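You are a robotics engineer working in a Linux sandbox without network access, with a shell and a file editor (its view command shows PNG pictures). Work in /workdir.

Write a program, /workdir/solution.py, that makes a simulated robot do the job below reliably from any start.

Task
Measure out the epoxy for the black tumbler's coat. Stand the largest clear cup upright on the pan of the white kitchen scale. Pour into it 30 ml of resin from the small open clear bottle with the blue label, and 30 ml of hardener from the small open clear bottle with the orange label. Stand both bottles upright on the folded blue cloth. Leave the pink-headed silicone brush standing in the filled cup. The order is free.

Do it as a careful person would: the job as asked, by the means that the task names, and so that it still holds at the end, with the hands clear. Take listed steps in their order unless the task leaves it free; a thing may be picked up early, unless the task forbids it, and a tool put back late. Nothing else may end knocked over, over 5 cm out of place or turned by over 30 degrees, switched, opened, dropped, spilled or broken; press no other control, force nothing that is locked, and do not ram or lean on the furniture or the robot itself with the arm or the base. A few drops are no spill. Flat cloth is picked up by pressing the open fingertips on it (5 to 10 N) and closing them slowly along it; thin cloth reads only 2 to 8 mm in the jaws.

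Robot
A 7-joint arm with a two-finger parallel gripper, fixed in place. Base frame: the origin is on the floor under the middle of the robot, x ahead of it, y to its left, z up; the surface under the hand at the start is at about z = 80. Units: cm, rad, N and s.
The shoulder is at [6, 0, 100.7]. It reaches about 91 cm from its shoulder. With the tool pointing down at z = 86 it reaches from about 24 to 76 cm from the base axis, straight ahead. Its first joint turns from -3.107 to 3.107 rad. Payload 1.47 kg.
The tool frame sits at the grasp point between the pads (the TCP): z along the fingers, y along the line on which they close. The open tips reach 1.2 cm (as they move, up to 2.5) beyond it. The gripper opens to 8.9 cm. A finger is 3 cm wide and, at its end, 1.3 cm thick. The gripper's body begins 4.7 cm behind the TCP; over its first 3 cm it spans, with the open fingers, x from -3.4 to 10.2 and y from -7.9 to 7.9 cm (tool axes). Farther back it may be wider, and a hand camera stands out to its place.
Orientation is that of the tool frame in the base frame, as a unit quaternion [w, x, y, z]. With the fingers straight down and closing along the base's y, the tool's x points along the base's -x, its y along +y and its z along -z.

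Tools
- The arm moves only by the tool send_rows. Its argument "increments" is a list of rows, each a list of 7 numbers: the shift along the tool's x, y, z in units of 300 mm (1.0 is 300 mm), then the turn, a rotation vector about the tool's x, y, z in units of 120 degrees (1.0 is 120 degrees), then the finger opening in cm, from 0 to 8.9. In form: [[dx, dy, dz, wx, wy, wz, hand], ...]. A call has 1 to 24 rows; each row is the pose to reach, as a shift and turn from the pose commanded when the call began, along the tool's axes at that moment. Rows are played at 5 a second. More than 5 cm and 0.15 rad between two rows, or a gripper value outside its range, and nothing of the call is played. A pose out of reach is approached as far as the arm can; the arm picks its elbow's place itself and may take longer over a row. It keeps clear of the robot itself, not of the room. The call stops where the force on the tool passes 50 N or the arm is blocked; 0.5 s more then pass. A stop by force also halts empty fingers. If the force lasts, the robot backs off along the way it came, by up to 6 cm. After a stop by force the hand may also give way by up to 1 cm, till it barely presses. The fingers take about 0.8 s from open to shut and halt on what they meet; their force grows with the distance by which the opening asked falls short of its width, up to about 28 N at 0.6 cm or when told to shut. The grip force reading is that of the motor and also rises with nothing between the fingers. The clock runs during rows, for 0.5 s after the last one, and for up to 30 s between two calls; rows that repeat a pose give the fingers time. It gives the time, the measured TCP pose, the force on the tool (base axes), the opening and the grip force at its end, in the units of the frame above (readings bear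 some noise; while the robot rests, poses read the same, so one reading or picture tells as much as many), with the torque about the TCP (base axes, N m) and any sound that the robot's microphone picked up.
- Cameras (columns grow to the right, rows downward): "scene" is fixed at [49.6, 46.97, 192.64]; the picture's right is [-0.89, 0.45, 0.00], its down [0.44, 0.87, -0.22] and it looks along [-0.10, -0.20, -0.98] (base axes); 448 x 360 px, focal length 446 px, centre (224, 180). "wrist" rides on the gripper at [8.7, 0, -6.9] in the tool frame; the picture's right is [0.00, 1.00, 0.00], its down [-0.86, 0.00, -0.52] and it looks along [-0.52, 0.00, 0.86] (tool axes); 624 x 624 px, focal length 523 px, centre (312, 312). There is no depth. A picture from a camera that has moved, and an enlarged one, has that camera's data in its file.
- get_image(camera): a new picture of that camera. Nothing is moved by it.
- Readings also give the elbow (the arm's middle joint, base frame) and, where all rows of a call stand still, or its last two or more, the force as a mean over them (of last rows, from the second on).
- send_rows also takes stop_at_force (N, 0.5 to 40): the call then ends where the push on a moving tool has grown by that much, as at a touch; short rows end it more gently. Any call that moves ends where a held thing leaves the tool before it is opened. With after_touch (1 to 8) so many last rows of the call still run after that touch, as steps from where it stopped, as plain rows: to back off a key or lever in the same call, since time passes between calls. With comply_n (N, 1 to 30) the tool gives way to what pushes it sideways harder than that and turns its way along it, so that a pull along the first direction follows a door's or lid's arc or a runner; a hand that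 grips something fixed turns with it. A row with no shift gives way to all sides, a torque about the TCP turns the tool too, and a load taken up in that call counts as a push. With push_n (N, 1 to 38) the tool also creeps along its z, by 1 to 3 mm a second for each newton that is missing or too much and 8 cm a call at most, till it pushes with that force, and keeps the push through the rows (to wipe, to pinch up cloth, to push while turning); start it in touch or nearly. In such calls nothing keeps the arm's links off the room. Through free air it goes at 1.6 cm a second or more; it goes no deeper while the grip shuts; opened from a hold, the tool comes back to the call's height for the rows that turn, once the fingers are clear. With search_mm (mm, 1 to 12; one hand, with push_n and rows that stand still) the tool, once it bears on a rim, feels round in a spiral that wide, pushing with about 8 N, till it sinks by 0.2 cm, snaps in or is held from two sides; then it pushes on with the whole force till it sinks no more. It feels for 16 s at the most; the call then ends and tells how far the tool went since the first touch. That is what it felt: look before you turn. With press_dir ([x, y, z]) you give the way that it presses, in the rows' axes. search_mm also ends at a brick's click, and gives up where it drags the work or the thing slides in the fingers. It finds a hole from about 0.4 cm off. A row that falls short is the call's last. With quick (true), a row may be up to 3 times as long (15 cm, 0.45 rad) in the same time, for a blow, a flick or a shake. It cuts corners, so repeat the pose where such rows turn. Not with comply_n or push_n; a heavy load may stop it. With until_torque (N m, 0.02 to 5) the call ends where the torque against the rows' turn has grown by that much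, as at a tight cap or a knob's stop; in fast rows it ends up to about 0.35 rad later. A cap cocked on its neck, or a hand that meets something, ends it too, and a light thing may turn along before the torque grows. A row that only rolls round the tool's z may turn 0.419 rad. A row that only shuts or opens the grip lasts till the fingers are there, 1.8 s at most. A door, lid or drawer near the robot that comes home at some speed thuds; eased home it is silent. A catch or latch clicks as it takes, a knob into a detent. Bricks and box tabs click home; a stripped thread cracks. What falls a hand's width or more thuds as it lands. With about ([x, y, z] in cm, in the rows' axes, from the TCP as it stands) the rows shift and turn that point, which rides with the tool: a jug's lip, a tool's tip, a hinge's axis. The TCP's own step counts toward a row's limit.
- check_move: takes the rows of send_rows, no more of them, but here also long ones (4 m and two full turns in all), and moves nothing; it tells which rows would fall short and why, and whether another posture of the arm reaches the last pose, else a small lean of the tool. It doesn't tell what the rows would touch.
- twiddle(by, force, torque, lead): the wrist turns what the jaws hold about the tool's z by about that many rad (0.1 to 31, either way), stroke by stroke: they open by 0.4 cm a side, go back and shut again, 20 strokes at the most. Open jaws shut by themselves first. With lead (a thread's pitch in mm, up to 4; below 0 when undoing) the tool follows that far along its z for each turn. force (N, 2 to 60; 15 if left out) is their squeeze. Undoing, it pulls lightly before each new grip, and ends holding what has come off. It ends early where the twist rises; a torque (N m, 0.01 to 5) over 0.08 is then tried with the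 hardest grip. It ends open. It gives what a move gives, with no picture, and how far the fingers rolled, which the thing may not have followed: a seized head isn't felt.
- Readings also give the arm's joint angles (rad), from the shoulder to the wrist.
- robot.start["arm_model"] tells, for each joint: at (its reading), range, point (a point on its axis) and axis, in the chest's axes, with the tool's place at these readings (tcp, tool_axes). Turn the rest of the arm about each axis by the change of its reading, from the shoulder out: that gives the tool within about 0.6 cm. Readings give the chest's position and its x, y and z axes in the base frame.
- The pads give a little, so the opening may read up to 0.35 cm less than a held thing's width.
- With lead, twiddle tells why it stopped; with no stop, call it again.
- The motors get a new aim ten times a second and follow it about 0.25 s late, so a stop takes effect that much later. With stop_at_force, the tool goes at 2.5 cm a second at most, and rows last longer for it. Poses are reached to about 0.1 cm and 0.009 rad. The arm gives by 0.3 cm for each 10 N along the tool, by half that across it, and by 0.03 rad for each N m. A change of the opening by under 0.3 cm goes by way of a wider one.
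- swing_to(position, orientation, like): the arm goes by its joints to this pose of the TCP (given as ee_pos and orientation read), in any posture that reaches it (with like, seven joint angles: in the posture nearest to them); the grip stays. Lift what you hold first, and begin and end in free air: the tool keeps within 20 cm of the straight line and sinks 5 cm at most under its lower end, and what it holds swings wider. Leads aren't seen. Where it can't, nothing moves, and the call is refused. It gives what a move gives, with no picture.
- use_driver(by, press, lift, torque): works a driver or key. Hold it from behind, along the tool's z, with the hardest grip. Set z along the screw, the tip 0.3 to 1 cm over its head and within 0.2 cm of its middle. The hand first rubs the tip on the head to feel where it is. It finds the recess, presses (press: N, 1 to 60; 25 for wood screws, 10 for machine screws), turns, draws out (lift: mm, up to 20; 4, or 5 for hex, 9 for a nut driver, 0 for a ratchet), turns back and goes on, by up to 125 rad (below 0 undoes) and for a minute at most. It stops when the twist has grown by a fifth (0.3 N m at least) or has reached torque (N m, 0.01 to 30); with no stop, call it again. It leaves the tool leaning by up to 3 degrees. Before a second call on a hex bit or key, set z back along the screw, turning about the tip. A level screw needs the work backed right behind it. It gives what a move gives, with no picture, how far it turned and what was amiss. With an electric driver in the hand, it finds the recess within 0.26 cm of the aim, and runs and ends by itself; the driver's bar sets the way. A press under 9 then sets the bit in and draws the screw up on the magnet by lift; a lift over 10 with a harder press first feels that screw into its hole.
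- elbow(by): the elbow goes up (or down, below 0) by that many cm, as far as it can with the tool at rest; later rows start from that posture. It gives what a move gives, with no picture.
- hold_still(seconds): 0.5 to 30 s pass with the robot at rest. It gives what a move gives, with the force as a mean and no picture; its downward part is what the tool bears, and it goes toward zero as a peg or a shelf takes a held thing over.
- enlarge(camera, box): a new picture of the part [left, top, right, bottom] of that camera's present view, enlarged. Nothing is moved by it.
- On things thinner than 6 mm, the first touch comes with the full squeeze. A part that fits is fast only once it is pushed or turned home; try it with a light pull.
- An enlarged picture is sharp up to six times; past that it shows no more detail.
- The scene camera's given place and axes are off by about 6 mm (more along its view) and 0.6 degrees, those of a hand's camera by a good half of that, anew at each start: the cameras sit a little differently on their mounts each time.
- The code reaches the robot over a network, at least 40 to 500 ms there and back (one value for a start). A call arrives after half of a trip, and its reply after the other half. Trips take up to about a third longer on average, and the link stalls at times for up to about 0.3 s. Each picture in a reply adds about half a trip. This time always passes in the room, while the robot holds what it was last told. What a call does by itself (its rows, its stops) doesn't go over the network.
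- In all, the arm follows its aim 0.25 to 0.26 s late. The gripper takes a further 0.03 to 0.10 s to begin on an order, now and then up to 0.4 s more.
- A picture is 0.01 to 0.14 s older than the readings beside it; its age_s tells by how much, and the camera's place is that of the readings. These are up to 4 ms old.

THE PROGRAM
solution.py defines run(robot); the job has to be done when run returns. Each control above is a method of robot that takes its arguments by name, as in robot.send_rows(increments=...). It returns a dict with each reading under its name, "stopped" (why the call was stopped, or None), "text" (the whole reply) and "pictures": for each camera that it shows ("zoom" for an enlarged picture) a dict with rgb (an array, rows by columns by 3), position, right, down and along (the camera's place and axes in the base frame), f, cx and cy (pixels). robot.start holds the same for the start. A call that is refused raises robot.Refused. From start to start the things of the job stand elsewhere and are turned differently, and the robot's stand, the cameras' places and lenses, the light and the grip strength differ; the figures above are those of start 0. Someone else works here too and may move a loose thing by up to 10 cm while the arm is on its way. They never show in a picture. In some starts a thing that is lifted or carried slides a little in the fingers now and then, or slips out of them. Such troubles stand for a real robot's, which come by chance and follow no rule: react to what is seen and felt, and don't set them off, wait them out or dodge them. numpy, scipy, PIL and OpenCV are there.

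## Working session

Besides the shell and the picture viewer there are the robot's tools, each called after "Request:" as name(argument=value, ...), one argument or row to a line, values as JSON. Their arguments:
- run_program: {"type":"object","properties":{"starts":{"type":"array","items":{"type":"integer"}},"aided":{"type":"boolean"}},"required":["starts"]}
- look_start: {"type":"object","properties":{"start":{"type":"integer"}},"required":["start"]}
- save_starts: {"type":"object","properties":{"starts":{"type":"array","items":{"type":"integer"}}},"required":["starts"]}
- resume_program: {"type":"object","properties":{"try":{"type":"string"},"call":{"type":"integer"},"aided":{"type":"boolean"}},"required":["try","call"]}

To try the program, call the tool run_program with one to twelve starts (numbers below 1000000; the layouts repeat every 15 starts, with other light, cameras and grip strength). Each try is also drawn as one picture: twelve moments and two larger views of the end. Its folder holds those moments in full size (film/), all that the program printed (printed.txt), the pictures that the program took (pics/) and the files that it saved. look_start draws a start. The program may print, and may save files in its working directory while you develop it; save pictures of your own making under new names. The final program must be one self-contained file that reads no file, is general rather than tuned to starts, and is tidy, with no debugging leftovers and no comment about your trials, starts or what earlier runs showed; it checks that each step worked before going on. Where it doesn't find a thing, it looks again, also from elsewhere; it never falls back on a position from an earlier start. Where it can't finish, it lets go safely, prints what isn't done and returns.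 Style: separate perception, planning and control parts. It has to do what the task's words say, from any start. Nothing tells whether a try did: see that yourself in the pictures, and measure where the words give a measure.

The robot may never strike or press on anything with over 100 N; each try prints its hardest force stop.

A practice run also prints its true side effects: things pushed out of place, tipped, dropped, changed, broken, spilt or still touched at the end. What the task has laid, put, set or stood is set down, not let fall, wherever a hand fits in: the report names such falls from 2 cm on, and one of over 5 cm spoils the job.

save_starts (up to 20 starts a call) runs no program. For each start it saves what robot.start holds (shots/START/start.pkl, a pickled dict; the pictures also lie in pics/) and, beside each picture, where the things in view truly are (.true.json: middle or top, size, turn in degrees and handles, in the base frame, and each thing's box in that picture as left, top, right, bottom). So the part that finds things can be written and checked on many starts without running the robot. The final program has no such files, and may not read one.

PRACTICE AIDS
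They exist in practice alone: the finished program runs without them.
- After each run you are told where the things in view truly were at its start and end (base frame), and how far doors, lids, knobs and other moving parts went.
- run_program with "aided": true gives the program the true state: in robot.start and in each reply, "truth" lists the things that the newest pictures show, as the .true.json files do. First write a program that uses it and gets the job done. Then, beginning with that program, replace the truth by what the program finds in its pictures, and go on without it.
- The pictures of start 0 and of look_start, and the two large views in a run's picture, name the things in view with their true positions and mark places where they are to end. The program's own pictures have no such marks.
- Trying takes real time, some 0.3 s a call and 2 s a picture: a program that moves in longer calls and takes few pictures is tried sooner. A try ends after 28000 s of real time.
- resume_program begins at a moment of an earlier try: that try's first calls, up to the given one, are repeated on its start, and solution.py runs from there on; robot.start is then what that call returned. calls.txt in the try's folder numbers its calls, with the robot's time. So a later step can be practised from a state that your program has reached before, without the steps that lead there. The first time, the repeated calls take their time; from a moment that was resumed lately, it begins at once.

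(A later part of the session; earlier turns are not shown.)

Request:
run_program(
  starts=[65,68,81,84,85,86,87,88],
  aided=true,
)

```text
start 65: the program ran to its end; ended at 497 s after 243 calls; force stops 0; side effects: none; picture: runs/030_start65/film.png
truly, at the start (base frame, cm): large mixing cup middle [73.8, -5.3, 84.5], turned 6.0 degrees; kitchen scale pan top [43.0, 28.9, 81.8], turned -45.0 degrees; fast resin bottle middle [27.3, 39.3, 86.9], turned -116.0 degrees; folded cleaning cloth middle [14.0, 50.8, 81.0], turned 45.0 degrees; fast hardener bottle middle [55.2, 8.4, 86.9], turned 54.0 degrees; silicone brush middle [60.6, -4.4, 80.5], turned -45.0 degrees; big cup top [73.8, -5.3, 80.4], turned 6.0 degrees
truly, at the end (base frame, cm): large mixing cup middle [42.9, 28.8, 86.3], turned 48.0 degrees; kitchen scale pan top [43.0, 28.9, 81.8], turned -45.0 degrees; fast resin bottle middle [9.4, 50.8, 88.9], turned -93.0 degrees; folded cleaning cloth middle [14.0, 50.8, 81.0], turned 45.0 degrees; fast hardener bottle middle [14.1, 45.9, 88.9], turned 121.0 degrees; silicone brush middle [41.3, 30.1, 89.0], turned -130.0 degrees; big cup top [42.9, 28.8, 82.2], turned 48.0 degrees; kitchen scale middle [41.7, 27.6, 80.9], turned -45.0 degrees; kitchen scale tare button middle [39.5, 17.6, 81.9], slid to -0.0 (shut 0.0, open 0.2); mixing cup middle [38.5, 55.5, 83.3], turned -48.0 degrees; turner switch middle [56.2, 56.8, 94.1], turned to -12.0 degrees (shut -12.0, open 12.0); drive socket middle [59.9, 53.3, 89.6], turned to 0.0 degrees (shut 0.0, open 360.0); cup turner middle [64.7, 48.3, 86.9], turned -45.0 degrees; turner arm middle [71.0, 42.1, 89.6], turned 135.0 degrees; mixing cup middle [33.2, 62.2, 83.3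], turned -63.0 degrees
truly, parts that move: turner switch turns from -12 (shut) to 12 (open) degrees: -12 at the start, -12 to -12 on the way, -12 at the end; drive socket turns from 0 (shut) to 360 (open) degrees: 0 at the start, 0 to 0 on the way, 0 at the end; kitchen scale tare button slides from 0 (shut) to 2 (open) mm: -0 at the start, -0 to -0 on the way, -0 at the end
Poured: 31 g of resin, 30 g of hardener
Done.

start 68: the program ran to its end; ended at 427 s after 254 calls; force stops 0; side effects: none; picture: runs/030_start68/film.png
truly, at the start (base frame, cm): large mixing cup middle [75.8, 17.7, 84.5], turned 151.0 degrees; kitchen scale pan top [46.5, 39.5, 81.8], turned -45.0 degrees; fast resin bottle middle [40.6, 54.8, 86.9], turned 115.0 degrees; folded cleaning cloth middle [20.6, 59.3, 81.0], turned 115.0 degrees; fast hardener bottle middle [48.8, 20.0, 86.9], turned -36.0 degrees; silicone brush middle [64.1, 6.2, 80.5], turned -45.0 degrees; big cup top [75.8, 17.7, 80.4], turned 151.0 degrees; kitchen scale tare button middle [43.1, 28.2, 81.9], slid to -0.0 (shut 0.0, open 0.2)
truly, at the end (base frame, cm): large mixing cup middle [46.7, 39.4, 86.3], turned 178.0 degrees; kitchen scale pan top [46.5, 39.5, 81.8], turned -45.0 degrees; fast resin bottle middle [16.1, 60.9, 88.9], turned 137.0 degrees; folded cleaning cloth middle [20.6, 59.3, 81.0], turned 115.0 degrees; fast hardener bottle middle [25.2, 57.6, 88.9], turned 25.0 degrees; silicone brush middle [45.0, 40.5, 89.0], turned -124.0 degrees; big cup top [46.7, 39.4, 82.2], turned 178.0 degrees; kitchen scale tare button middle [43.1, 28.2, 81.9], slid to -0.0 (shut 0.0, open 0.2); kitchen scale middle [45.2, 38.2, 80.9], turned -45.0 degrees; turner switch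 middle [59.8, 67.4, 94.1], turned to -12.0 degrees (shut -12.0, open 12.0); mixing cup middle [42.0, 66.1, 83.3], turned -48.0 degrees; drive socket middle [63.4, 63.9, 89.6], turned to 0.0 degrees (shut 0.0, open 360.0); cup turner middle [68.3, 58.9, 86.9], turned -45.0 degrees; turner arm middle [74.6, 52.7, 89.6], turned 135.0 degrees; mixing cup middle [36.7, 72.8, 83.3], turned -63.0 degrees
truly, parts that move: kitchen scale tare button slides from 0 (shut) to 2 (open) mm: -0 at the start, -0 to -0 on the way, -0 at the end; turner switch turns from -12 (shut) to 12 (open) degrees: -12 at the start, -12 to -12 on the way, -12 at the end; drive socket turns from 0 (shut) to 360 (open) degrees: 0 at the start, 0 to 0 on the way, 0 at the end
Setback: the brush has been moved
Poured: 31 g of resin, 30 g of hardener
Done.

start 81: the program ran to its end; ended at 486 s after 250 calls; force stops 0; side effects: none; picture: runs/030_start81/film.png
truly, at the start (base frame, cm): large mixing cup middle [60.3, 16.1, 84.5], turned -69.0 degrees; kitchen scale pan top [43.0, 28.9, 81.8], turned -45.0 degrees; fast resin bottle middle [22.0, 35.5, 86.9], turned 171.0 degrees; folded cleaning cloth middle [11.2, 50.0, 81.0], turned -42.0 degrees; fast hardener bottle middle [72.1, 7.2, 86.9], turned -75.0 degrees; silicone brush middle [60.6, -4.4, 80.5], turned -45.0 degrees; big cup top [60.3, 16.1, 80.4], turned -69.0 degrees; kitchen scale middle [41.7, 27.6, 80.9], turned -45.0 degrees; turner switch middle [56.2, 56.8, 94.1], turned to -12.0 degrees (shut -12.0, open 12.0); kitchen scale tare button middle [39.5, 17.6, 81.9], slid to -0.0 (shut 0.0, open 0.2); mixing cup middle [38.5, 55.5, 83.3], turned -48.0 degrees; drive socket middle [59.9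, 53.3, 89.6], turned to 0.0 degrees (shut 0.0, open 360.0); mixing cup middle [33.2, 62.2, 83.3], turned -63.0 degrees
truly, at the end (base frame, cm): large mixing cup middle [42.9, 29.0, 86.3], turned -45.0 degrees; kitchen scale pan top [43.0, 28.9, 81.8], turned -45.0 degrees; fast resin bottle middle [10.9, 54.8, 88.9], turned -170.0 degrees; folded cleaning cloth middle [11.2, 50.0, 81.0], turned -42.0 degrees; fast hardener bottle middle [15.9, 50.2, 88.9], turned 7.0 degrees; silicone brush middle [41.3, 30.3, 89.0], turned -128.0 degrees; big cup top [42.9, 29.0, 82.2], turned -45.0 degrees; kitchen scale middle [41.7, 27.6, 80.9], turned -45.0 degrees; kitchen scale tare button middle [39.5, 17.6, 81.9], slid to -0.0 (shut 0.0, open 0.2); mixing cup middle [38.5, 55.5, 83.3], turned -48.0 degrees; turner switch middle [56.2, 56.8, 94.1], turned to -12.0 degrees (shut -12.0, open 12.0); drive socket middle [59.9, 53.3, 89.6], turned to 0.0 degrees (shut 0.0, open 360.0); cup turner middle [64.7, 48.3, 86.9], turned -45.0 degrees; turner arm middle [71.0, 42.1, 89.6], turned 135.0 degrees; mixing cup middle [33.2, 62.2, 83.3], turned -63.0 degrees
truly, parts that move: turner switch turns from -12 (shut) to 12 (open) degrees: -12 at the start, -12 to -12 on the way, -12 at the end; kitchen scale tare button slides from 0 (shut) to 2 (open) mm: -0 at the start, -0 to -0 on the way, -0 at the end; drive socket turns from 0 (shut) to 360 (open) degrees: 0 at the start, 0 to 0 on the way, 0 at the end
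Poured: 31 g of resin, 31 g of hardener
Done.

start 84: the program ran to its end; ended at 545 s after 289 calls; force stops 0; side effects: none; picture: runs/030_start84/film.png
truly, at the start (base frame, cm): large mixing cup middle [72.0, 24.6, 84.5], turned 41.0 degrees; kitchen scale pan top [50.0, 35.9, 81.8], turned -45.0 degrees; fast resin bottle middle [37.6, 43.7, 86.9], turned -15.0 degrees; folded cleaning cloth middle [18.1, 56.4, 81.0], turned 48.0 degrees; fast hardener bottle middle [62.2, 27.5, 86.9], turned 57.0 degrees; silicone brush middle [67.7, 2.7, 80.5], turned -45.0 degrees; big cup top [72.0, 24.6, 80.4], turned 41.0 degrees; kitchen scale tare button middle [46.6, 24.7, 81.9], slid to -0.0 (shut 0.0, open 0.2)
truly, at the end (base frame, cm): large mixing cup middle [50.4, 35.8, 86.3], turned 40.0 degrees; kitchen scale pan top [50.0, 35.9, 81.8], turned -45.0 degrees; fast resin bottle middle [13.4, 56.1, 88.9], turned 14.0 degrees; folded cleaning cloth middle [18.1, 56.4, 81.0], turned 48.0 degrees; fast hardener bottle middle [18.3, 51.5, 88.9], turned 117.0 degrees; silicone brush middle [77.4, -0.5, 80.6], turned -46.0 degrees; big cup top [50.4, 35.8, 82.2], turned 40.0 degrees; kitchen scale tare button middle [46.6, 24.7, 81.9], slid to -0.0 (shut 0.0, open 0.2); kitchen scale middle [48.8, 34.7, 80.9], turned -45.0 degrees; mixing cup middle [45.6, 62.6, 83.3], turned -48.0 degrees
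truly, parts that move: kitchen scale tare button slides from 0 (shut) to 2 (open) mm: -0 at the start, -0 to -0 on the way, -0 at the end; turner switch turns from -12 (shut) to 12 (open) degrees: -12 at the start, -12 to -12 on the way, -12 at the end; drive socket turns from 0 (shut) to 360 (open) degrees: 0 at the start, 0 to 0 on the way, 0 at the end
Setback: the brush is not where it was
Setback: the arm fell short of its aim
Setback: the arm fell short of its aim
Setback: the arm fell short of its aim
Setback: the arm fell short of its aim
Setback: the arm fell short of its aim
Setback: the arm fell short of its aim
Setback: the arm fell short of its aim
Setback: the arm fell short of its aim
Poured: 31 g of resin, 31 g of hardener
Not done: find the things; stand the cup on the scale; stand the brush in the cup

start 85: the program ran to its end; ended at 410 s after 231 calls; force stops 0; side effects: none; picture: runs/030_start85/film.png
truly, at the start (base frame, cm): large mixing cup middle [64.3, 22.5, 84.5], turned 78.0 degrees; kitchen scale pan top [43.0, 35.9, 81.8], turned -45.0 degrees; fast resin bottle middle [34.0, 47.9, 86.9], turned -18.0 degrees; folded cleaning cloth middle [17.4, 56.2, 81.0], turned 145.0 degrees; fast hardener bottle middle [53.6, 11.5, 86.9], turned 131.0 degrees; silicone brush middle [60.6, 2.7, 80.5], turned -45.0 degrees; big cup top [64.3, 22.5, 80.4], turned 78.0 degrees; kitchen scale tare button middle [39.5, 24.7, 81.9], slid to -0.0 (shut 0.0, open 0.2); kitchen scale middle [41.7, 34.7, 80.9], turned -45.0 degrees
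truly, at the end (base frame, cm): large mixing cup middle [43.0, 36.1, 86.3], turned 110.0 degrees; kitchen scale pan top [43.0, 35.9, 81.8], turned -45.0 degrees; fast resin bottle middle [12.8, 55.4, 88.9], turned 5.0 degrees; folded cleaning cloth middle [17.4, 56.2, 81.0], turned 145.0 degrees; fast hardener bottle middle [18.4, 51.4, 88.9], turned -156.0 degrees; silicone brush middle [41.2, 37.0, 88.9], turned -118.0 degrees; big cup top [43.0, 36.1, 82.2], turned 110.0 degrees; kitchen scale tare button middle [39.5, 24.7, 81.9], slid to -0.0 (shut 0.0, open 0.2); kitchen scale middle [41.7, 34.7, 80.9], turned -45.0 degrees; mixing cup middle [38.5, 62.6, 83.3], turned -48.0 degrees; cup turner middle [64.7, 55.4, 86.9], turned -45.0 degrees; mixing cup middle [33.2, 69.3, 83.3], turned -63.0 degrees
truly, parts that move: kitchen scale tare button slides from 0 (shut) to 2 (open) mm: -0 at the start, -0 to -0 on the way, -0 at the end; drive socket turns from 0 (shut) to 360 (open) degrees: 0 at the start, 0 to 0 on the way, 0 at the end; turner switch turns from -12 (shut) to 12 (open) degrees: -12 at the start, -12 to -12 on the way, -12 at the end
Poured: 31 g of resin, 31 g of hardener
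Done.

start 86: the program ran to its end; ended at 389 s after 229 calls; force stops 0; side effects: none; picture: runs/030_start86/film.png
truly, at the start (base frame, cm): large mixing cup middle [62.9, 33.4, 84.5], turned -160.0 degrees; kitchen scale pan top [46.5, 39.5, 81.8], turned -45.0 degrees; fast resin bottle middle [23.7, 43.8, 86.9], turned 38.0 degrees; folded cleaning cloth middle [20.9, 63.1, 81.0], turned -147.0 degrees; fast hardener bottle middle [58.4, 19.5, 86.9], turned -36.0 degrees; silicone brush middle [64.1, 6.2, 80.5], turned -45.0 degrees; big cup top [62.9, 33.4, 80.4], turned -160.0 degrees; kitchen scale tare button middle [43.1, 28.2, 81.9], slid to -0.0 (shut 0.0, open 0.2); kitchen scale middle [45.3, 38.2, 80.9], turned -45.0 degrees
truly, at the end (base frame, cm): large mixing cup middle [46.5, 39.8, 86.3], turned -147.0 degrees; kitchen scale pan top [46.5, 39.5, 81.8], turned -45.0 degrees; fast resin bottle middle [16.3, 64.2, 88.9], turned 51.0 degrees; folded cleaning cloth middle [20.9, 63.1, 81.0], turned -147.0 degrees; fast hardener bottle middle [19.9, 58.2, 88.9], turned 11.0 degrees; silicone brush middle [44.8, 40.8, 89.0], turned -123.0 degrees; big cup top [46.5, 39.8, 82.2], turned -147.0 degrees; kitchen scale middle [45.3, 38.2, 80.9], turned -45.0 degrees; kitchen scale tare button middle [43.1, 28.2, 81.9], slid to -0.0 (shut 0.0, open 0.2); mixing cup middle [42.1, 66.1, 83.3], turned -49.0 degrees; turner switch middle [59.8, 67.4, 94.1], turned to -12.0 degrees (shut -12.0, open 12.0); drive socket middle [63.4, 63.9, 89.6], turned to 0.0 degrees (shut 0.0, open 360.0); cup turner middle [68.3, 58.9, 86.9], turned -45.0 degrees; turner arm middle [74.6, 52.7, 89.6], turned 135.0 degrees; mixing cup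 middle [36.8, 72.8, 83.3], turned -63.0 degrees
truly, parts that move: kitchen scale tare button slides from 0 (shut) to 2 (open) mm: -0 at the start, -0 to -0 on the way, -0 at the end; turner switch turns from -12 (shut) to 12 (open) degrees: -12 at the start, -12 to -12 on the way, -12 at the end; drive socket turns from 0 (shut) to 360 (open) degrees: 0 at the start, 0 to 0 on the way, 0 at the end
Poured: 32 g of resin, 31 g of hardener
Done.

start 87: the program ran to its end; ended at 528 s after 274 calls; force stops 0; side effects: none; picture: runs/030_start87/film.png
truly, at the start (base frame, cm): large mixing cup middle [47.9, 24.3, 84.5], turned 130.0 degrees; kitchen scale pan top [35.9, 35.9, 81.8], turned -45.0 degrees; fast resin bottle middle [18.7, 41.2, 86.9], turned -176.0 degrees; folded cleaning cloth middle [8.1, 57.1, 81.0], turned -61.0 degrees; fast hardener bottle middle [50.0, 9.8, 86.9], turned 143.0 degrees; silicone brush middle [53.5, 2.7, 80.5], turned -45.0 degrees; big cup top [47.9, 24.3, 80.4], turned 130.0 degrees; mixing cup middle [31.5, 62.6, 83.3], turned -49.0 degrees; mixing cup middle [26.2, 69.3, 83.3], turned -63.0 degrees; kitchen scale middle [34.6, 34.6, 80.9], turned -45.0 degrees; kitchen scale tare button middle [32.5, 24.7, 81.9], slid to -0.0 (shut 0.0, open 0.2)
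truly, at the end (base frame, cm): large mixing cup middle [35.7, 36.3, 86.3], turned 168.0 degrees; kitchen scale pan top [35.9, 35.9, 81.8], turned -45.0 degrees; fast resin bottle middle [3.2, 58.6, 88.9], turned -143.0 degrees; folded cleaning cloth middle [8.1, 57.1, 81.0], turned -61.0 degrees; fast hardener bottle middle [12.9, 55.6, 88.9], turned -152.0 degrees; silicone brush middle [33.7, 37.0, 89.0], turned -117.0 degrees; big cup top [35.7, 36.3, 82.2], turned 168.0 degrees; kitchen scale tare button middle [32.5, 24.7, 81.9], slid to -0.0 (shut 0.0, open 0.2); kitchen scale middle [34.6, 34.6, 80.9], turned -45.0 degrees; turner switch middle [49.2, 63.9, 94.1], turned to -12.0 degrees (shut -12.0, open 12.0); mixing cup middle [31.5, 62.6, 83.3], turned -49.0 degrees; drive socket middle [52.8, 60.3, 89.6], turned to 0.0 degrees (shut 0.0, open 360.0); cup turner middle [57.7, 55.4, 86.9], turned -45.0 degrees; turner arm middle [64.0, 49.1, 89.6], turned 135.0 degrees; mixing cup middle [26.2, 69.3, 83.3], turned -63.0 degrees
truly, parts that move: kitchen scale tare button slides from 0 (shut) to 2 (open) mm: -0 at the start, -0 to -0 on the way, -0 at the end; turner switch turns from -12 (shut) to 12 (open) degrees: -12 at the start, -12 to -12 on the way, -12 at the end; drive socket turns from 0 (shut) to 360 (open) degrees: 0 at the start, 0 to 0 on the way, 0 at the end
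Setback: the scale is not where it was
Poured: 31 g of resin, 30 g of hardener
Done.

start 88: the program ran to its end; ended at 511 s after 259 calls; force stops 0; side effects: none; picture: runs/030_start88/film.png
truly, at the start (base frame, cm): large mixing cup middle [58.5, 23.4, 84.5], turned 149.0 degrees; kitchen scale pan top [43.0, 28.8, 81.8], turned -45.0 degrees; fast resin bottle middle [35.8, 46.1, 86.9], turned -7.0 degrees; folded cleaning cloth middle [15.6, 49.4, 81.0], turned -136.0 degrees; fast hardener bottle middle [50.4, 4.0, 86.9], turned -4.0 degrees; silicone brush middle [60.6, -4.4, 80.5], turned -45.0 degrees; big cup top [58.5, 23.4, 80.4], turned 149.0 degrees; kitchen scale middle [41.7, 27.6, 80.9], turned -45.0 degrees; kitchen scale tare button middle [39.5, 17.6, 81.9], slid to -0.0 (shut 0.0, open 0.2); turner switch middle [56.3, 56.8, 94.1], turned to -12.0 degrees (shut -12.0, open 12.0)
truly, at the end (base frame, cm): large mixing cup middle [42.9, 29.1, 86.3], turned 167.0 degrees; kitchen scale pan top [43.0, 28.8, 81.8], turned -45.0 degrees; fast resin bottle middle [10.9, 49.5, 88.9], turned 0.0 degrees; folded cleaning cloth middle [15.6, 49.4, 81.0], turned -136.0 degrees; fast hardener bottle middle [15.5, 44.7, 88.9], turned 77.0 degrees; silicone brush middle [41.1, 30.1, 89.0], turned -127.0 degrees; big cup top [42.9, 29.1, 82.2], turned 167.0 degrees; kitchen scale middle [41.7, 27.6, 80.9], turned -45.0 degrees; kitchen scale tare button middle [39.5, 17.6, 81.9], slid to -0.0 (shut 0.0, open 0.2); mixing cup middle [38.5, 55.5, 83.3], turned -49.0 degrees; drive socket middle [59.9, 53.3, 89.6], turned to 0.0 degrees (shut 0.0, open 360.0); cup turner middle [64.8, 48.3, 86.9], turned -45.0 degrees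; turner arm middle [71.1, 42.1, 89.6], turned 135.0 degrees
truly, parts that move: kitchen scale tare button slides from 0 (shut) to 2 (open) mm: -0 at the start, -0 to -0 on the way, -0 at the end; turner switch turns from -12 (shut) to 12 (open) degrees: -12 at the start, -12 to -12 on the way, -12 at the end; drive socket turns from 0 (shut) to 360 (open) degrees: 0 at the start, 0 to 0 on the way, 0 at the end
Setback: the cup is not where it was
Poured: 31 g of resin, 30 g of hardener
Done.
```

```bash
cd /workdir; for s in 84 87 88; do mkdir -p dev/data/030_$s; cp -r runs/030_start$s/{log.txt,pics,calls.txt} dev/data/030_$s/; done;  awk '/> move_brush/{f=1} f' runs/030_start84/log.txt | cut -c1-210 | sed -e 's/array//g' | head -90
```

```text
> move_brush
  #189 swing n=0 t=367.5 p=[40.07, 27.04, 105.99] o=8.88 F=[0.1, 0.4, -0.3] q=[-0.24 -0.76  0.74  2.43  0.79  0.88 -0.58]  
  #190 elbow n=0 t=369.1 p=[40.06, 27.05, 106.0] o=8.88 F=[-0.9, 0.2, 0.8] q=[ 0.38 -0.56  0.26  2.48  0.26  0.67 -0.19]  
  #191 image wrist
    saw cup [50.4  35.78 81.8 ] s=0.81 err=0.02 | scale [50.09 35.98 81.8 ] s=0.95 err=0.12  2.2s
> weigh
< weigh 76
  #192 swing n=0 t=373.9 p=[62.14, 1.89, 105.93] o=8.88 F=[0.5, -0.9, -1.0] q=[ 0.02 -0.09  0.02  2.09  0.01  0.6  -0.01]  
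  #193 image wrist
    saw brush [73.03  8.2  80.  ] s=0.30 err=0.15  2.1s
> choose brush
< choose (([65.02, -0.1 , 82.79]), 46, 0.0)
  #195 send_ n=7 t=379.4 p=[67.36, 2.55, 105.04] o=3.43 F=[0.1, 0.7, -0.6] q=[-0.04  0.29  0.    1.5   0.25  1.14 -0.93]  
> drift brush
  #196 image wrist
    saw brush [73.12  8.16 80.  ] s=0.29 err=0.06 (of ('brush',)) 0.3s
< drift [ 0.09 -0.03  0.  ]
  #197 send_ n=5 t=381.9 p=[67.56, 2.33, 89.01] o=3.43 F=[-0.7, -1.1, 0.4] q=[-0.05  0.42  0.03  1.78  0.32  0.75 -1.04]  
  #198 send_ n=1 t=382.9 p=[67.62, 2.43, 88.72] o=3.43 F=[0.2, -0.4, 0.0] q=[-0.05  0.43  0.03  1.78  0.32  0.75 -1.04]  
> drift brush
  #199 image wrist
    saw brush [73.08  8.22 80.  ] s=0.28 err=0.11 (of ('brush',)) 0.2s
< drift [0.05 0.02 0.  ]
    TRUE silicone brush [67.7  2.7 80.5] -> [77.1 -0.1 80.6] -47.0 90
  #200 send_ n=2 t=385.0 p=[66.48, 1.44, 86.43] o=3.43 F=[-0.5, 0.0, -1.8] q=[-0.07  0.43  0.04  1.85  0.35  0.68 -1.09]  
> drift brush
  #201 image wrist
    saw  (of ('brush',)) 0.0s
> doubt brush
> make_safe
  #202 send_ n=2 t=386.6 p=[67.42, 2.43, 88.73] o=3.43 F=[-1.1, 0.2, -0.1] q=[-0.05  0.42  0.04  1.79  0.32  0.73 -1.04]  
  #203 send_ n=5 t=388.4 p=[67.58, 2.38, 104.91] o=3.43 F=[0.5, 0.1, -0.9] q=[-0.06  0.3   0.02  1.49  0.25  1.14 -0.92]  
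> brush_is_in_cup
  #204 swing n=0 t=391.1 p=[45.79, 31.94, 105.99] o=3.43 F=[-0.1, 0.8, 0.2] q=[ 0.68 -0.26 -0.01  2.26 -0.01  0.61  0.01]  
  #205 send_ n=2 t=393.6 p=[45.71, 32.04, 106.01] o=8.87 F=[0.7, 0.1, -0.2] q=[ 0.68 -0.27 -0.    2.26 -0.01  0.6   0.01]  
  #206 image wrist
    saw cup [50.32 35.82 81.8 ] s=0.86 err=0.08 | scale [50.09 35.97 81.8 ] s=0.94 err=0.11  2.6s
  #207 swing n=0 t=399.2 p=[40.18, 27.08, 106.0] o=8.87 F=[-0.8, -0.6, -0.7] q=[-0.24 -0.75  0.74  2.42  0.78  0.87 -0.58]  
  #208 elbow n=0 t=400.8 p=[40.17, 27.03, 105.97] o=8.87 F=[0.8, 0.3, -1.0] q=[ 0.38 -0.55  0.26  2.47  0.24  0.68 -0.18]  
  #209 image wrist
    saw cup [50.35 35.81 81.8 ] s=0.81 err=0.05 | scale [50.19 35.95 81.8 ] s=0.94 err=0.20  2.4s
> weigh
< weigh 76
< brush_is_in_cup False
> move_brush
  #210 image wrist
    saw cup [50.35 35.81 81.8 ] s=0.81 err=0.05 | scale [50.01 36.01 81.8 ] s=0.95 err=0.11  2.1s
> weigh
< weigh 76
  #211 swing n=0 t=409.8 p=[61.64, 2.57, 106.06] o=8.87 F=[-0.5, 0.4, -0.6] q=[ 0.03 -0.11  0.02  2.11  0.01  0.6  -0.01]  
  #212 image wrist
    saw brush [82.68  5.21 80.  ] s=0.30 err=0.09  2.1s
  #213 swing n=0 t=414.5 p=[71.11, 0.01, 117.9] o=8.87 F=[-0.2, 1.0, -1.4] q=[0.   0.22 0.   1.37 0.   1.02 0.  ]  
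  #214 image wrist
    saw brush [82.67  5.18 80.  ] s=0.30 err=0.10  2.9s
> choose brush
< choose (([74.34, -2.8 , 82.79]), 46, 0.0)
  #216 send_ n=7 t=421.3 p=[76.95, -0.6, 105.2] o=3.42 F=[0.3, -0.3, -0.2] q=[-0.14  0.77  0.14  0.77  0.13  1.39 -0.82]  
> drift brush
  #217 image wrist
    saw brush [82.75  5.16 80.  ] s=0.30 err=0.03 (of ('brush',)) 0.3s
< drift [ 0.08 -0.01  0.  ]
  #218 send_ n=5 t=424.7 p=[77.11, -0.54, 88.88] o=3.42 F=[0.2, -0.1, -0.6] q=[-0.17  0.77  0.15  1.24  0.16  0.93 -0.92]  
  #219 send_ n=1 t=426.4 p=[76.85, -0.25, 88.63] o=3.42 F=[0.3, 0.0, 0.1] q=[-0.16  0.76  0.15  1.26  0.16  0.92 -0.92]  
> drift brush
  #220 image wrist
    saw brush [82.65  5.14 80.  ] s=0.30 err=0.13 (of ('brush',)) 0.2s
< drift [-0.02 -0.04  0.  ]
  #221 send_ n=2 t=429.0 p=[75.74, -1.41, 86.38] o=3.42 F=[0.4, -0.1, -0.2] q=[-0.2   0.75  0.16  1.35  0.18  0.85 -0.96]  
> drift brush
  #222 image wrist
    saw brush [82.7   5.16 80.  ] s=0.28 err=0.07 (of ('brush',)) 0.1s
< drift [ 0.03 -0.01  0.  ]
  #223 send_ n=3 t=431.0 p=[74.42, -2.69, 83.97] o=3.42 F=[-0.1, -0.3, -0.2] q=[-0.22  0.73  0.16  1.45  0.19  0.77 -0.99]  
  #224 send_ n=11 t=433.1 p=[74.44, -2.69, 82.81] o=3.42 F=[0.4, -0.1, 0.1] q=[-0.22  0.75  0.16  1.45  0.19  0.75 -0.99] stopped in row 7: the force on the tool changed by as much as was asked; the commanded p
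> take brush
  #225 send_ n=2 t=434.6 p=[74.44, -2.67, 82.85] o=1.07 F=[-0.5, 0.9, 1.0] q=[-0.22  0.75  0.16  1.45  0.19  0.75 -0.99]  
  #226 image wrist
> brush_hold
< brush_hold Hold(point=([10.1 ,  0.  ,  5.75]), pitch=1.2566370614359172)
> lift
    TRUE silicone brush [77.1 -0.1 80.6] -> [77.1 -0.2 82.5] -46.0 90
  #227 send_ n=2 t=437.1 p=[74.45, -2.77, 84.81] o=1.07 F=[0.1, -0.9, -0.2] q=[-0.22  0.72  0.16  1.44  0.18  0.79 -0.99]  
    TRUE silicone brush [77.1 -0.2 82.5] -> [ 82.    4.8 100.5] -46.0 90
  #228 send_ n=10 t=439.9 p=[79.29, 2.25, 102.79] o=1.07 F=[-0.1, 0.4, -0.4] q=[-0.07  1.06  0.14  0.33  0.09  1.53 -0.77]  
> make_safe
  #229 hold_ n=0 t=441.1 p=[79.3, 2.24, 102.73] o=1.07 F=[-0.6, 0.3, -0.1] q=[-0.07  1.06  0.14  0.33  0.09  1.52 -0.77]  
  #230 send_ n=1 t=442.1 p=[79.17, 2.26, 103.1] o=1.07 F=[0.2, 0.3, -0.2] q=[-0.07  1.04  0.14  0.34  0.09  1.53 -0.76]  
> make_safe
  #231 hold_ n=0 t=443.4 p=[79.17, 2.26, 103.12] o=1.07 F=[-0.9, 0.9, -0.1] q=[-0.07  1.04  0.14  0.34  0.09  1.53 -0.76]  
```

```bash
cd /workdir; grep -B22 -A30 "> doubt scale" runs/030_start87/log.txt | cut -c1-190 | sed -e 's/array//g' -e 's/ q=\[[^]]*\]*//' | head -70; echo ======; grep -B14 -A22 "> doubt cup" runs/030_start88/log.txt | cut -c1-190 | sed -e 's/array//g' -e 's/ q=\[[^]]*\]*//' | head -80
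```

```text
  #43 send_ n=2 t=95.5 p=[45.41, 27.55, 92.9] o=4.0 F=[0.4, 0.4, 0.3]  
  #44 send_ n=1 t=96.6 p=[45.52, 27.44, 92.79] o=4.0 F=[0.2, 0.2, -0.3]  
> drift cup
  #45 image wrist
    saw cup [47.86 24.21 80.  ] s=0.73 err=0.10 (of ('cup',)) 0.3s
< drift [-0.01 -0.03  0.  ]
  #46 send_ n=3 t=99.0 p=[45.59, 27.34, 88.58] o=4.0 F=[0.7, -0.6, -0.2]  
> take cup
  #47 send_ n=2 t=100.8 p=[45.58, 27.34, 88.58] o=0.9 F=[-0.6, -0.2, -0.2]  
> lift
    TRUE large mixing cup [47.8 24.3 84.6] -> [47.7 24.2 86.8] 130.0 1
  #48 send_ n=2 t=102.2 p=[45.49, 27.22, 90.73] o=0.9 F=[0.1, -0.3, -0.4]  
    TRUE large mixing cup [47.7 24.2 86.8] -> [ 47.6  24.2 101. ] 130.0 1
  #49 send_ n=6 t=104.3 p=[45.38, 27.19, 104.95] o=0.9 F=[0.3, 1.2, -0.6]  
    TRUE large mixing cup [ 47.6  24.2 101. ] -> [ 33.8  29.6 103.3] 152.0 13
  #50 send_ n=5 t=106.2 p=[31.42, 32.17, 107.64] o=0.79 F=[0.0, 0.5, 0.3]  
  #51 image wrist
    saw  (of ('scale',)) 0.3s
    TRUE large mixing cup [ 33.8  29.7 103.3] -> [ 34.3  30.4 103.6] 153.0 4
  #52 send_ n=2 t=108.4 p=[31.43, 32.26, 108.03] o=0.79 F=[0.5, -0.4, 0.2]  
  #53 image wrist
    saw  (of ('scale',)) 0.2s
> doubt scale
> make_safe
  #54 hold_ n=0 t=110.6 p=[31.44, 32.24, 108.04] o=0.79 F=[-1.1, -1.3, -0.2]  
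    TRUE large mixing cup [ 34.3  30.4 103.7] -> [48.7 24.9 88.7] 133.0 15
  #55 send_ n=11 t=113.7 p=[45.56, 27.42, 92.69] o=0.68 F=[-0.4, 0.1, 0.1]  
    TRUE large mixing cup [48.7 24.9 88.7] -> [48.7 24.8 85.2] 133.0 15
  #56 send_ n=18 t=116.8 p=[45.57, 27.31, 89.22] o=0.68 F=[-0.2, -0.2, 1.1] stopped in row 11: the force on the tool changed by as much as was a
    TRUE large mixing cup [48.7 24.8 85.2] -> [48.7 26.3 84.5] 159.0 0
  #57 send_ n=2 t=118.5 p=[45.57, 27.31, 89.22] o=3.99 F=[-0.4, 0.3, -0.8]  
  #58 send_ n=4 t=120.1 p=[45.45, 27.34, 96.27] o=3.99 F=[0.0, -0.5, -0.2]  
  #59 send_ n=3 t=121.6 p=[45.36, 27.34, 104.81] o=3.99 F=[-0.3, 0.4, -0.1]  
> cup_is_on_pan
  #60 swing_to REFUSED it found no way there; nothing moved
  #61 send_ n=5 t=123.8 p=[31.72, 31.87, 106.01] o=3.99 F=[-0.3, -1.2, 1.0]  
  #62 send_ n=2 t=125.7 p=[31.73, 31.9, 105.98] o=8.89 F=[-0.7, 0.0, -0.6]  
  #63 image wrist
    saw scale [35.87 36.01 81.8 ] s=0.92 err=0.12  11.2s
< cup_is_on_pan False
> move_cup
  #64 swing n=0 t=140.2 p=[42.65, 21.15, 106.01] o=8.89 F=[0.1, -0.1, 0.2]  
  #65 elbow n=0 t=142.0 p=[42.63, 21.17, 105.98] o=8.89 F=[-0.4, -0.8, 0.1]  
  #66 image wrist
    saw hardener [49.97  9.84 80.  ] s=0.65 err=0.05 | cup [48.71 26.25 80.  ] s=0.96 err=0.05 | brush [58.83  8.21 80.  ] s=0.12 err=0.15  1.5s
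> choose cup
< choose (([46.24, 29.31, 88.6 ]), -4, 0.0)
  #68 send_ n=3 t=146.2 p=[46.12, 29.47, 104.95] o=4.0 F=[0.2, -0.4, -0.1]  
> drift cup
  #69 image wrist
    saw cup [48.75 26.26 80.  ] s=0.84 err=0.06 (of ('cup',)) 1.1s
< drift [0.04 0.01 0.  ]
  #70 send_ n=3 t=149.4 p=[46.26, 29.04, 95.59] o=4.0 F=[-0.4, 0.2, -0.1]  
--
  #73 send_ n=2 t=152.6 p=[46.38, 29.25, 92.9] o=4.0 F=[-0.1, 0.6, -0.2]  
> drift cup
  #74 image wrist
    saw cup [48.77 26.23 80.  ] s=0.79 err=0.10 (of ('cup',)) 0.2s
< drift [ 0.06 -0.02  0.  ]
  #75 send_ n=3 t=154.8 p=[46.32, 29.5, 88.56] o=4.0 F=[0.1, 0.2, 0.1]  
  #76 send_ n=1 t=155.8 p=[46.4, 29.31, 88.67] o=4.0 F=[0.3, -0.5, -0.3]  
> take cup
  #77 send_ n=2 t=157.5 p=[46.39, 29.3, 88.64] o=0.85 F=[-0.7, 0.7, -0.5]  
> lift
    TRUE large mixing cup [48.7 26.3 84.6] -> [48.6 26.2 86.7] 159.0 1
  #78 send_ n=2 t=158.8 p=[46.31, 29.21, 90.72] o=0.85 F=[0.2, 0.3, -0.6]  
    TRUE large mixing cup [48.6 26.2 86.7] -> [ 48.5  26.1 100.9] 159.0 1
  #79 send_ n=6 t=161.0 p=[46.17, 29.09, 104.92] o=0.85 F=[0.4, 0.6, -0.6]  
    TRUE large mixing cup [ 48.5  26.1 100.9] -> [ 33.9  29.5 103.8] 178.0 17
  #80 send_ n=5 t=162.9 p=[31.79, 32.26, 108.03] o=0.85 F=[-0.7, 0.0, 0.2]  
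======
> choose cup
< choose (([59.59, 19.62, 88.6 ]), 4, 0.0)
  #37 send_ n=2 t=86.2 p=[59.56, 19.63, 104.89] o=3.96 F=[0.5, -0.1, -0.1]  
> drift cup
  #38 image wrist
    saw cup [58.45 23.39 80.  ] s=0.85 err=0.05 (of ('cup',)) 1.4s
< drift [-0.01  0.01  0.  ]
  #39 send_ n=3 t=90.0 p=[59.45, 19.5, 95.76] o=3.96 F=[0.1, -0.7, -0.2]  
    TRUE large mixing cup [58.5 23.4 84.5] -> [55.9 19.7 84.5] 150.0 0
  #40 send_ n=1 t=91.0 p=[59.64, 19.73, 95.53] o=3.96 F=[0.7, -0.1, -0.3]  
> drift cup
    TRUE large mixing cup [55.9 19.7 84.5] -> [54.9 18.3 84.5] 151.0 0
  #41 image wrist
    saw  (of ('cup',)) 0.3s
> doubt cup
> make_safe
  #42 send_ n=3 t=93.5 p=[59.65, 19.76, 105.1] o=3.96 F=[0.3, -0.2, -0.8]  
> cup_is_on_pan
  #43 swing_to REFUSED it found no way there; nothing moved
  #44 send_ n=7 t=96.3 p=[38.94, 24.38, 105.87] o=3.96 F=[0.3, -0.3, 0.0]  
  #45 send_ n=2 t=98.1 p=[38.97, 24.37, 105.87] o=8.83 F=[0.7, -0.4, -0.3]  
  #46 image wrist
    saw cup [54.72 18.33 80.  ] s=0.71 err=0.19 | scale [43.03 28.9  81.8 ] s=0.92 err=0.10  2.9s
< cup_is_on_pan False
> move_cup
  #47 swing n=0 t=104.5 p=[49.1, 16.25, 105.98] o=8.83 F=[-0.9, -0.3, -0.4]  
  #48 elbow n=0 t=106.0 p=[49.07, 16.25, 105.99] o=8.83 F=[0.9, -0.4, -0.6]  
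  #49 image wrist
    saw cup [54.87 18.26 80.  ] s=0.92 err=0.05 | scale [42.93 28.94 81.8 ] s=0.95 err=0.16  1.8s
> choose cup
< choose (([53.03, 21.74, 88.6 ]), -4, 0.0)
  #51 send_ n=2 t=110.5 p=[53.18, 21.83, 105.01] o=3.94 F=[0.6, -0.3, 0.1]  
> drift cup
  #52 image wrist
    saw cup [54.85 18.27 80.  ] s=0.89 err=0.06 (of ('cup',)) 1.3s
< drift [-0.02  0.01  0.  ]
  #53 send_ n=3 t=113.9 p=[52.96, 21.92, 95.61] o=3.94 F=[-0.9, 0.0, -0.3]  
```

```bash
cd /workdir; grep -n "get_image" runs/030_start87/calls.txt | sed -n 17,30p | tr '\n' ' '; ls dev/data/030_87/pics/*wrist.png | sed -n 17,30p | xargs -n1 basename | tr '\n' ' '; python3 -c "
import cv2,glob,numpy as np
a=sorted(glob.glob('dev/data/030_87/pics/*wrist.png'))[17:29]
im=[cv2.resize(cv2.imread(f),(400,400)) for f in a]
for i,k in zip(im,a): cv2.putText(i,k[13:24],(5,20),0,0.7,(0,0,255),2)
cv2.imwrite('view/l77.png',np.vstack([np.hstack(im[i:i+4]) for i in (0,4,8)]))"; grep -c "doubt scale" runs/02[14]_*/log.txt | grep -v ":0"
```

```text
47:47 106.5 s get_image 49:49 108.8 s get_image 58:58 126.0 s get_image 61:61 142.3 s get_image 64:64 146.6 s get_image 67:67 150.8 s get_image 69:69 152.9 s get_image 76:76 163.2 s get_image 78:78 166.0 s get_image 89:89 183.8 s get_image 91:91 189.9 s get_image 93:93 196.3 s get_image 96:96 203.9 s get_image 99:99 210.0 s get_image 058_wrist.png 066_wrist.png 068_wrist.png 081_wrist.png 085_wrist.png 088_wrist.png 092_wrist.png 094_wrist.png 102_wrist.png 104_wrist.png 118_wrist.png 121_wrist.png 124_wrist.png 128_wrist.png 
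```

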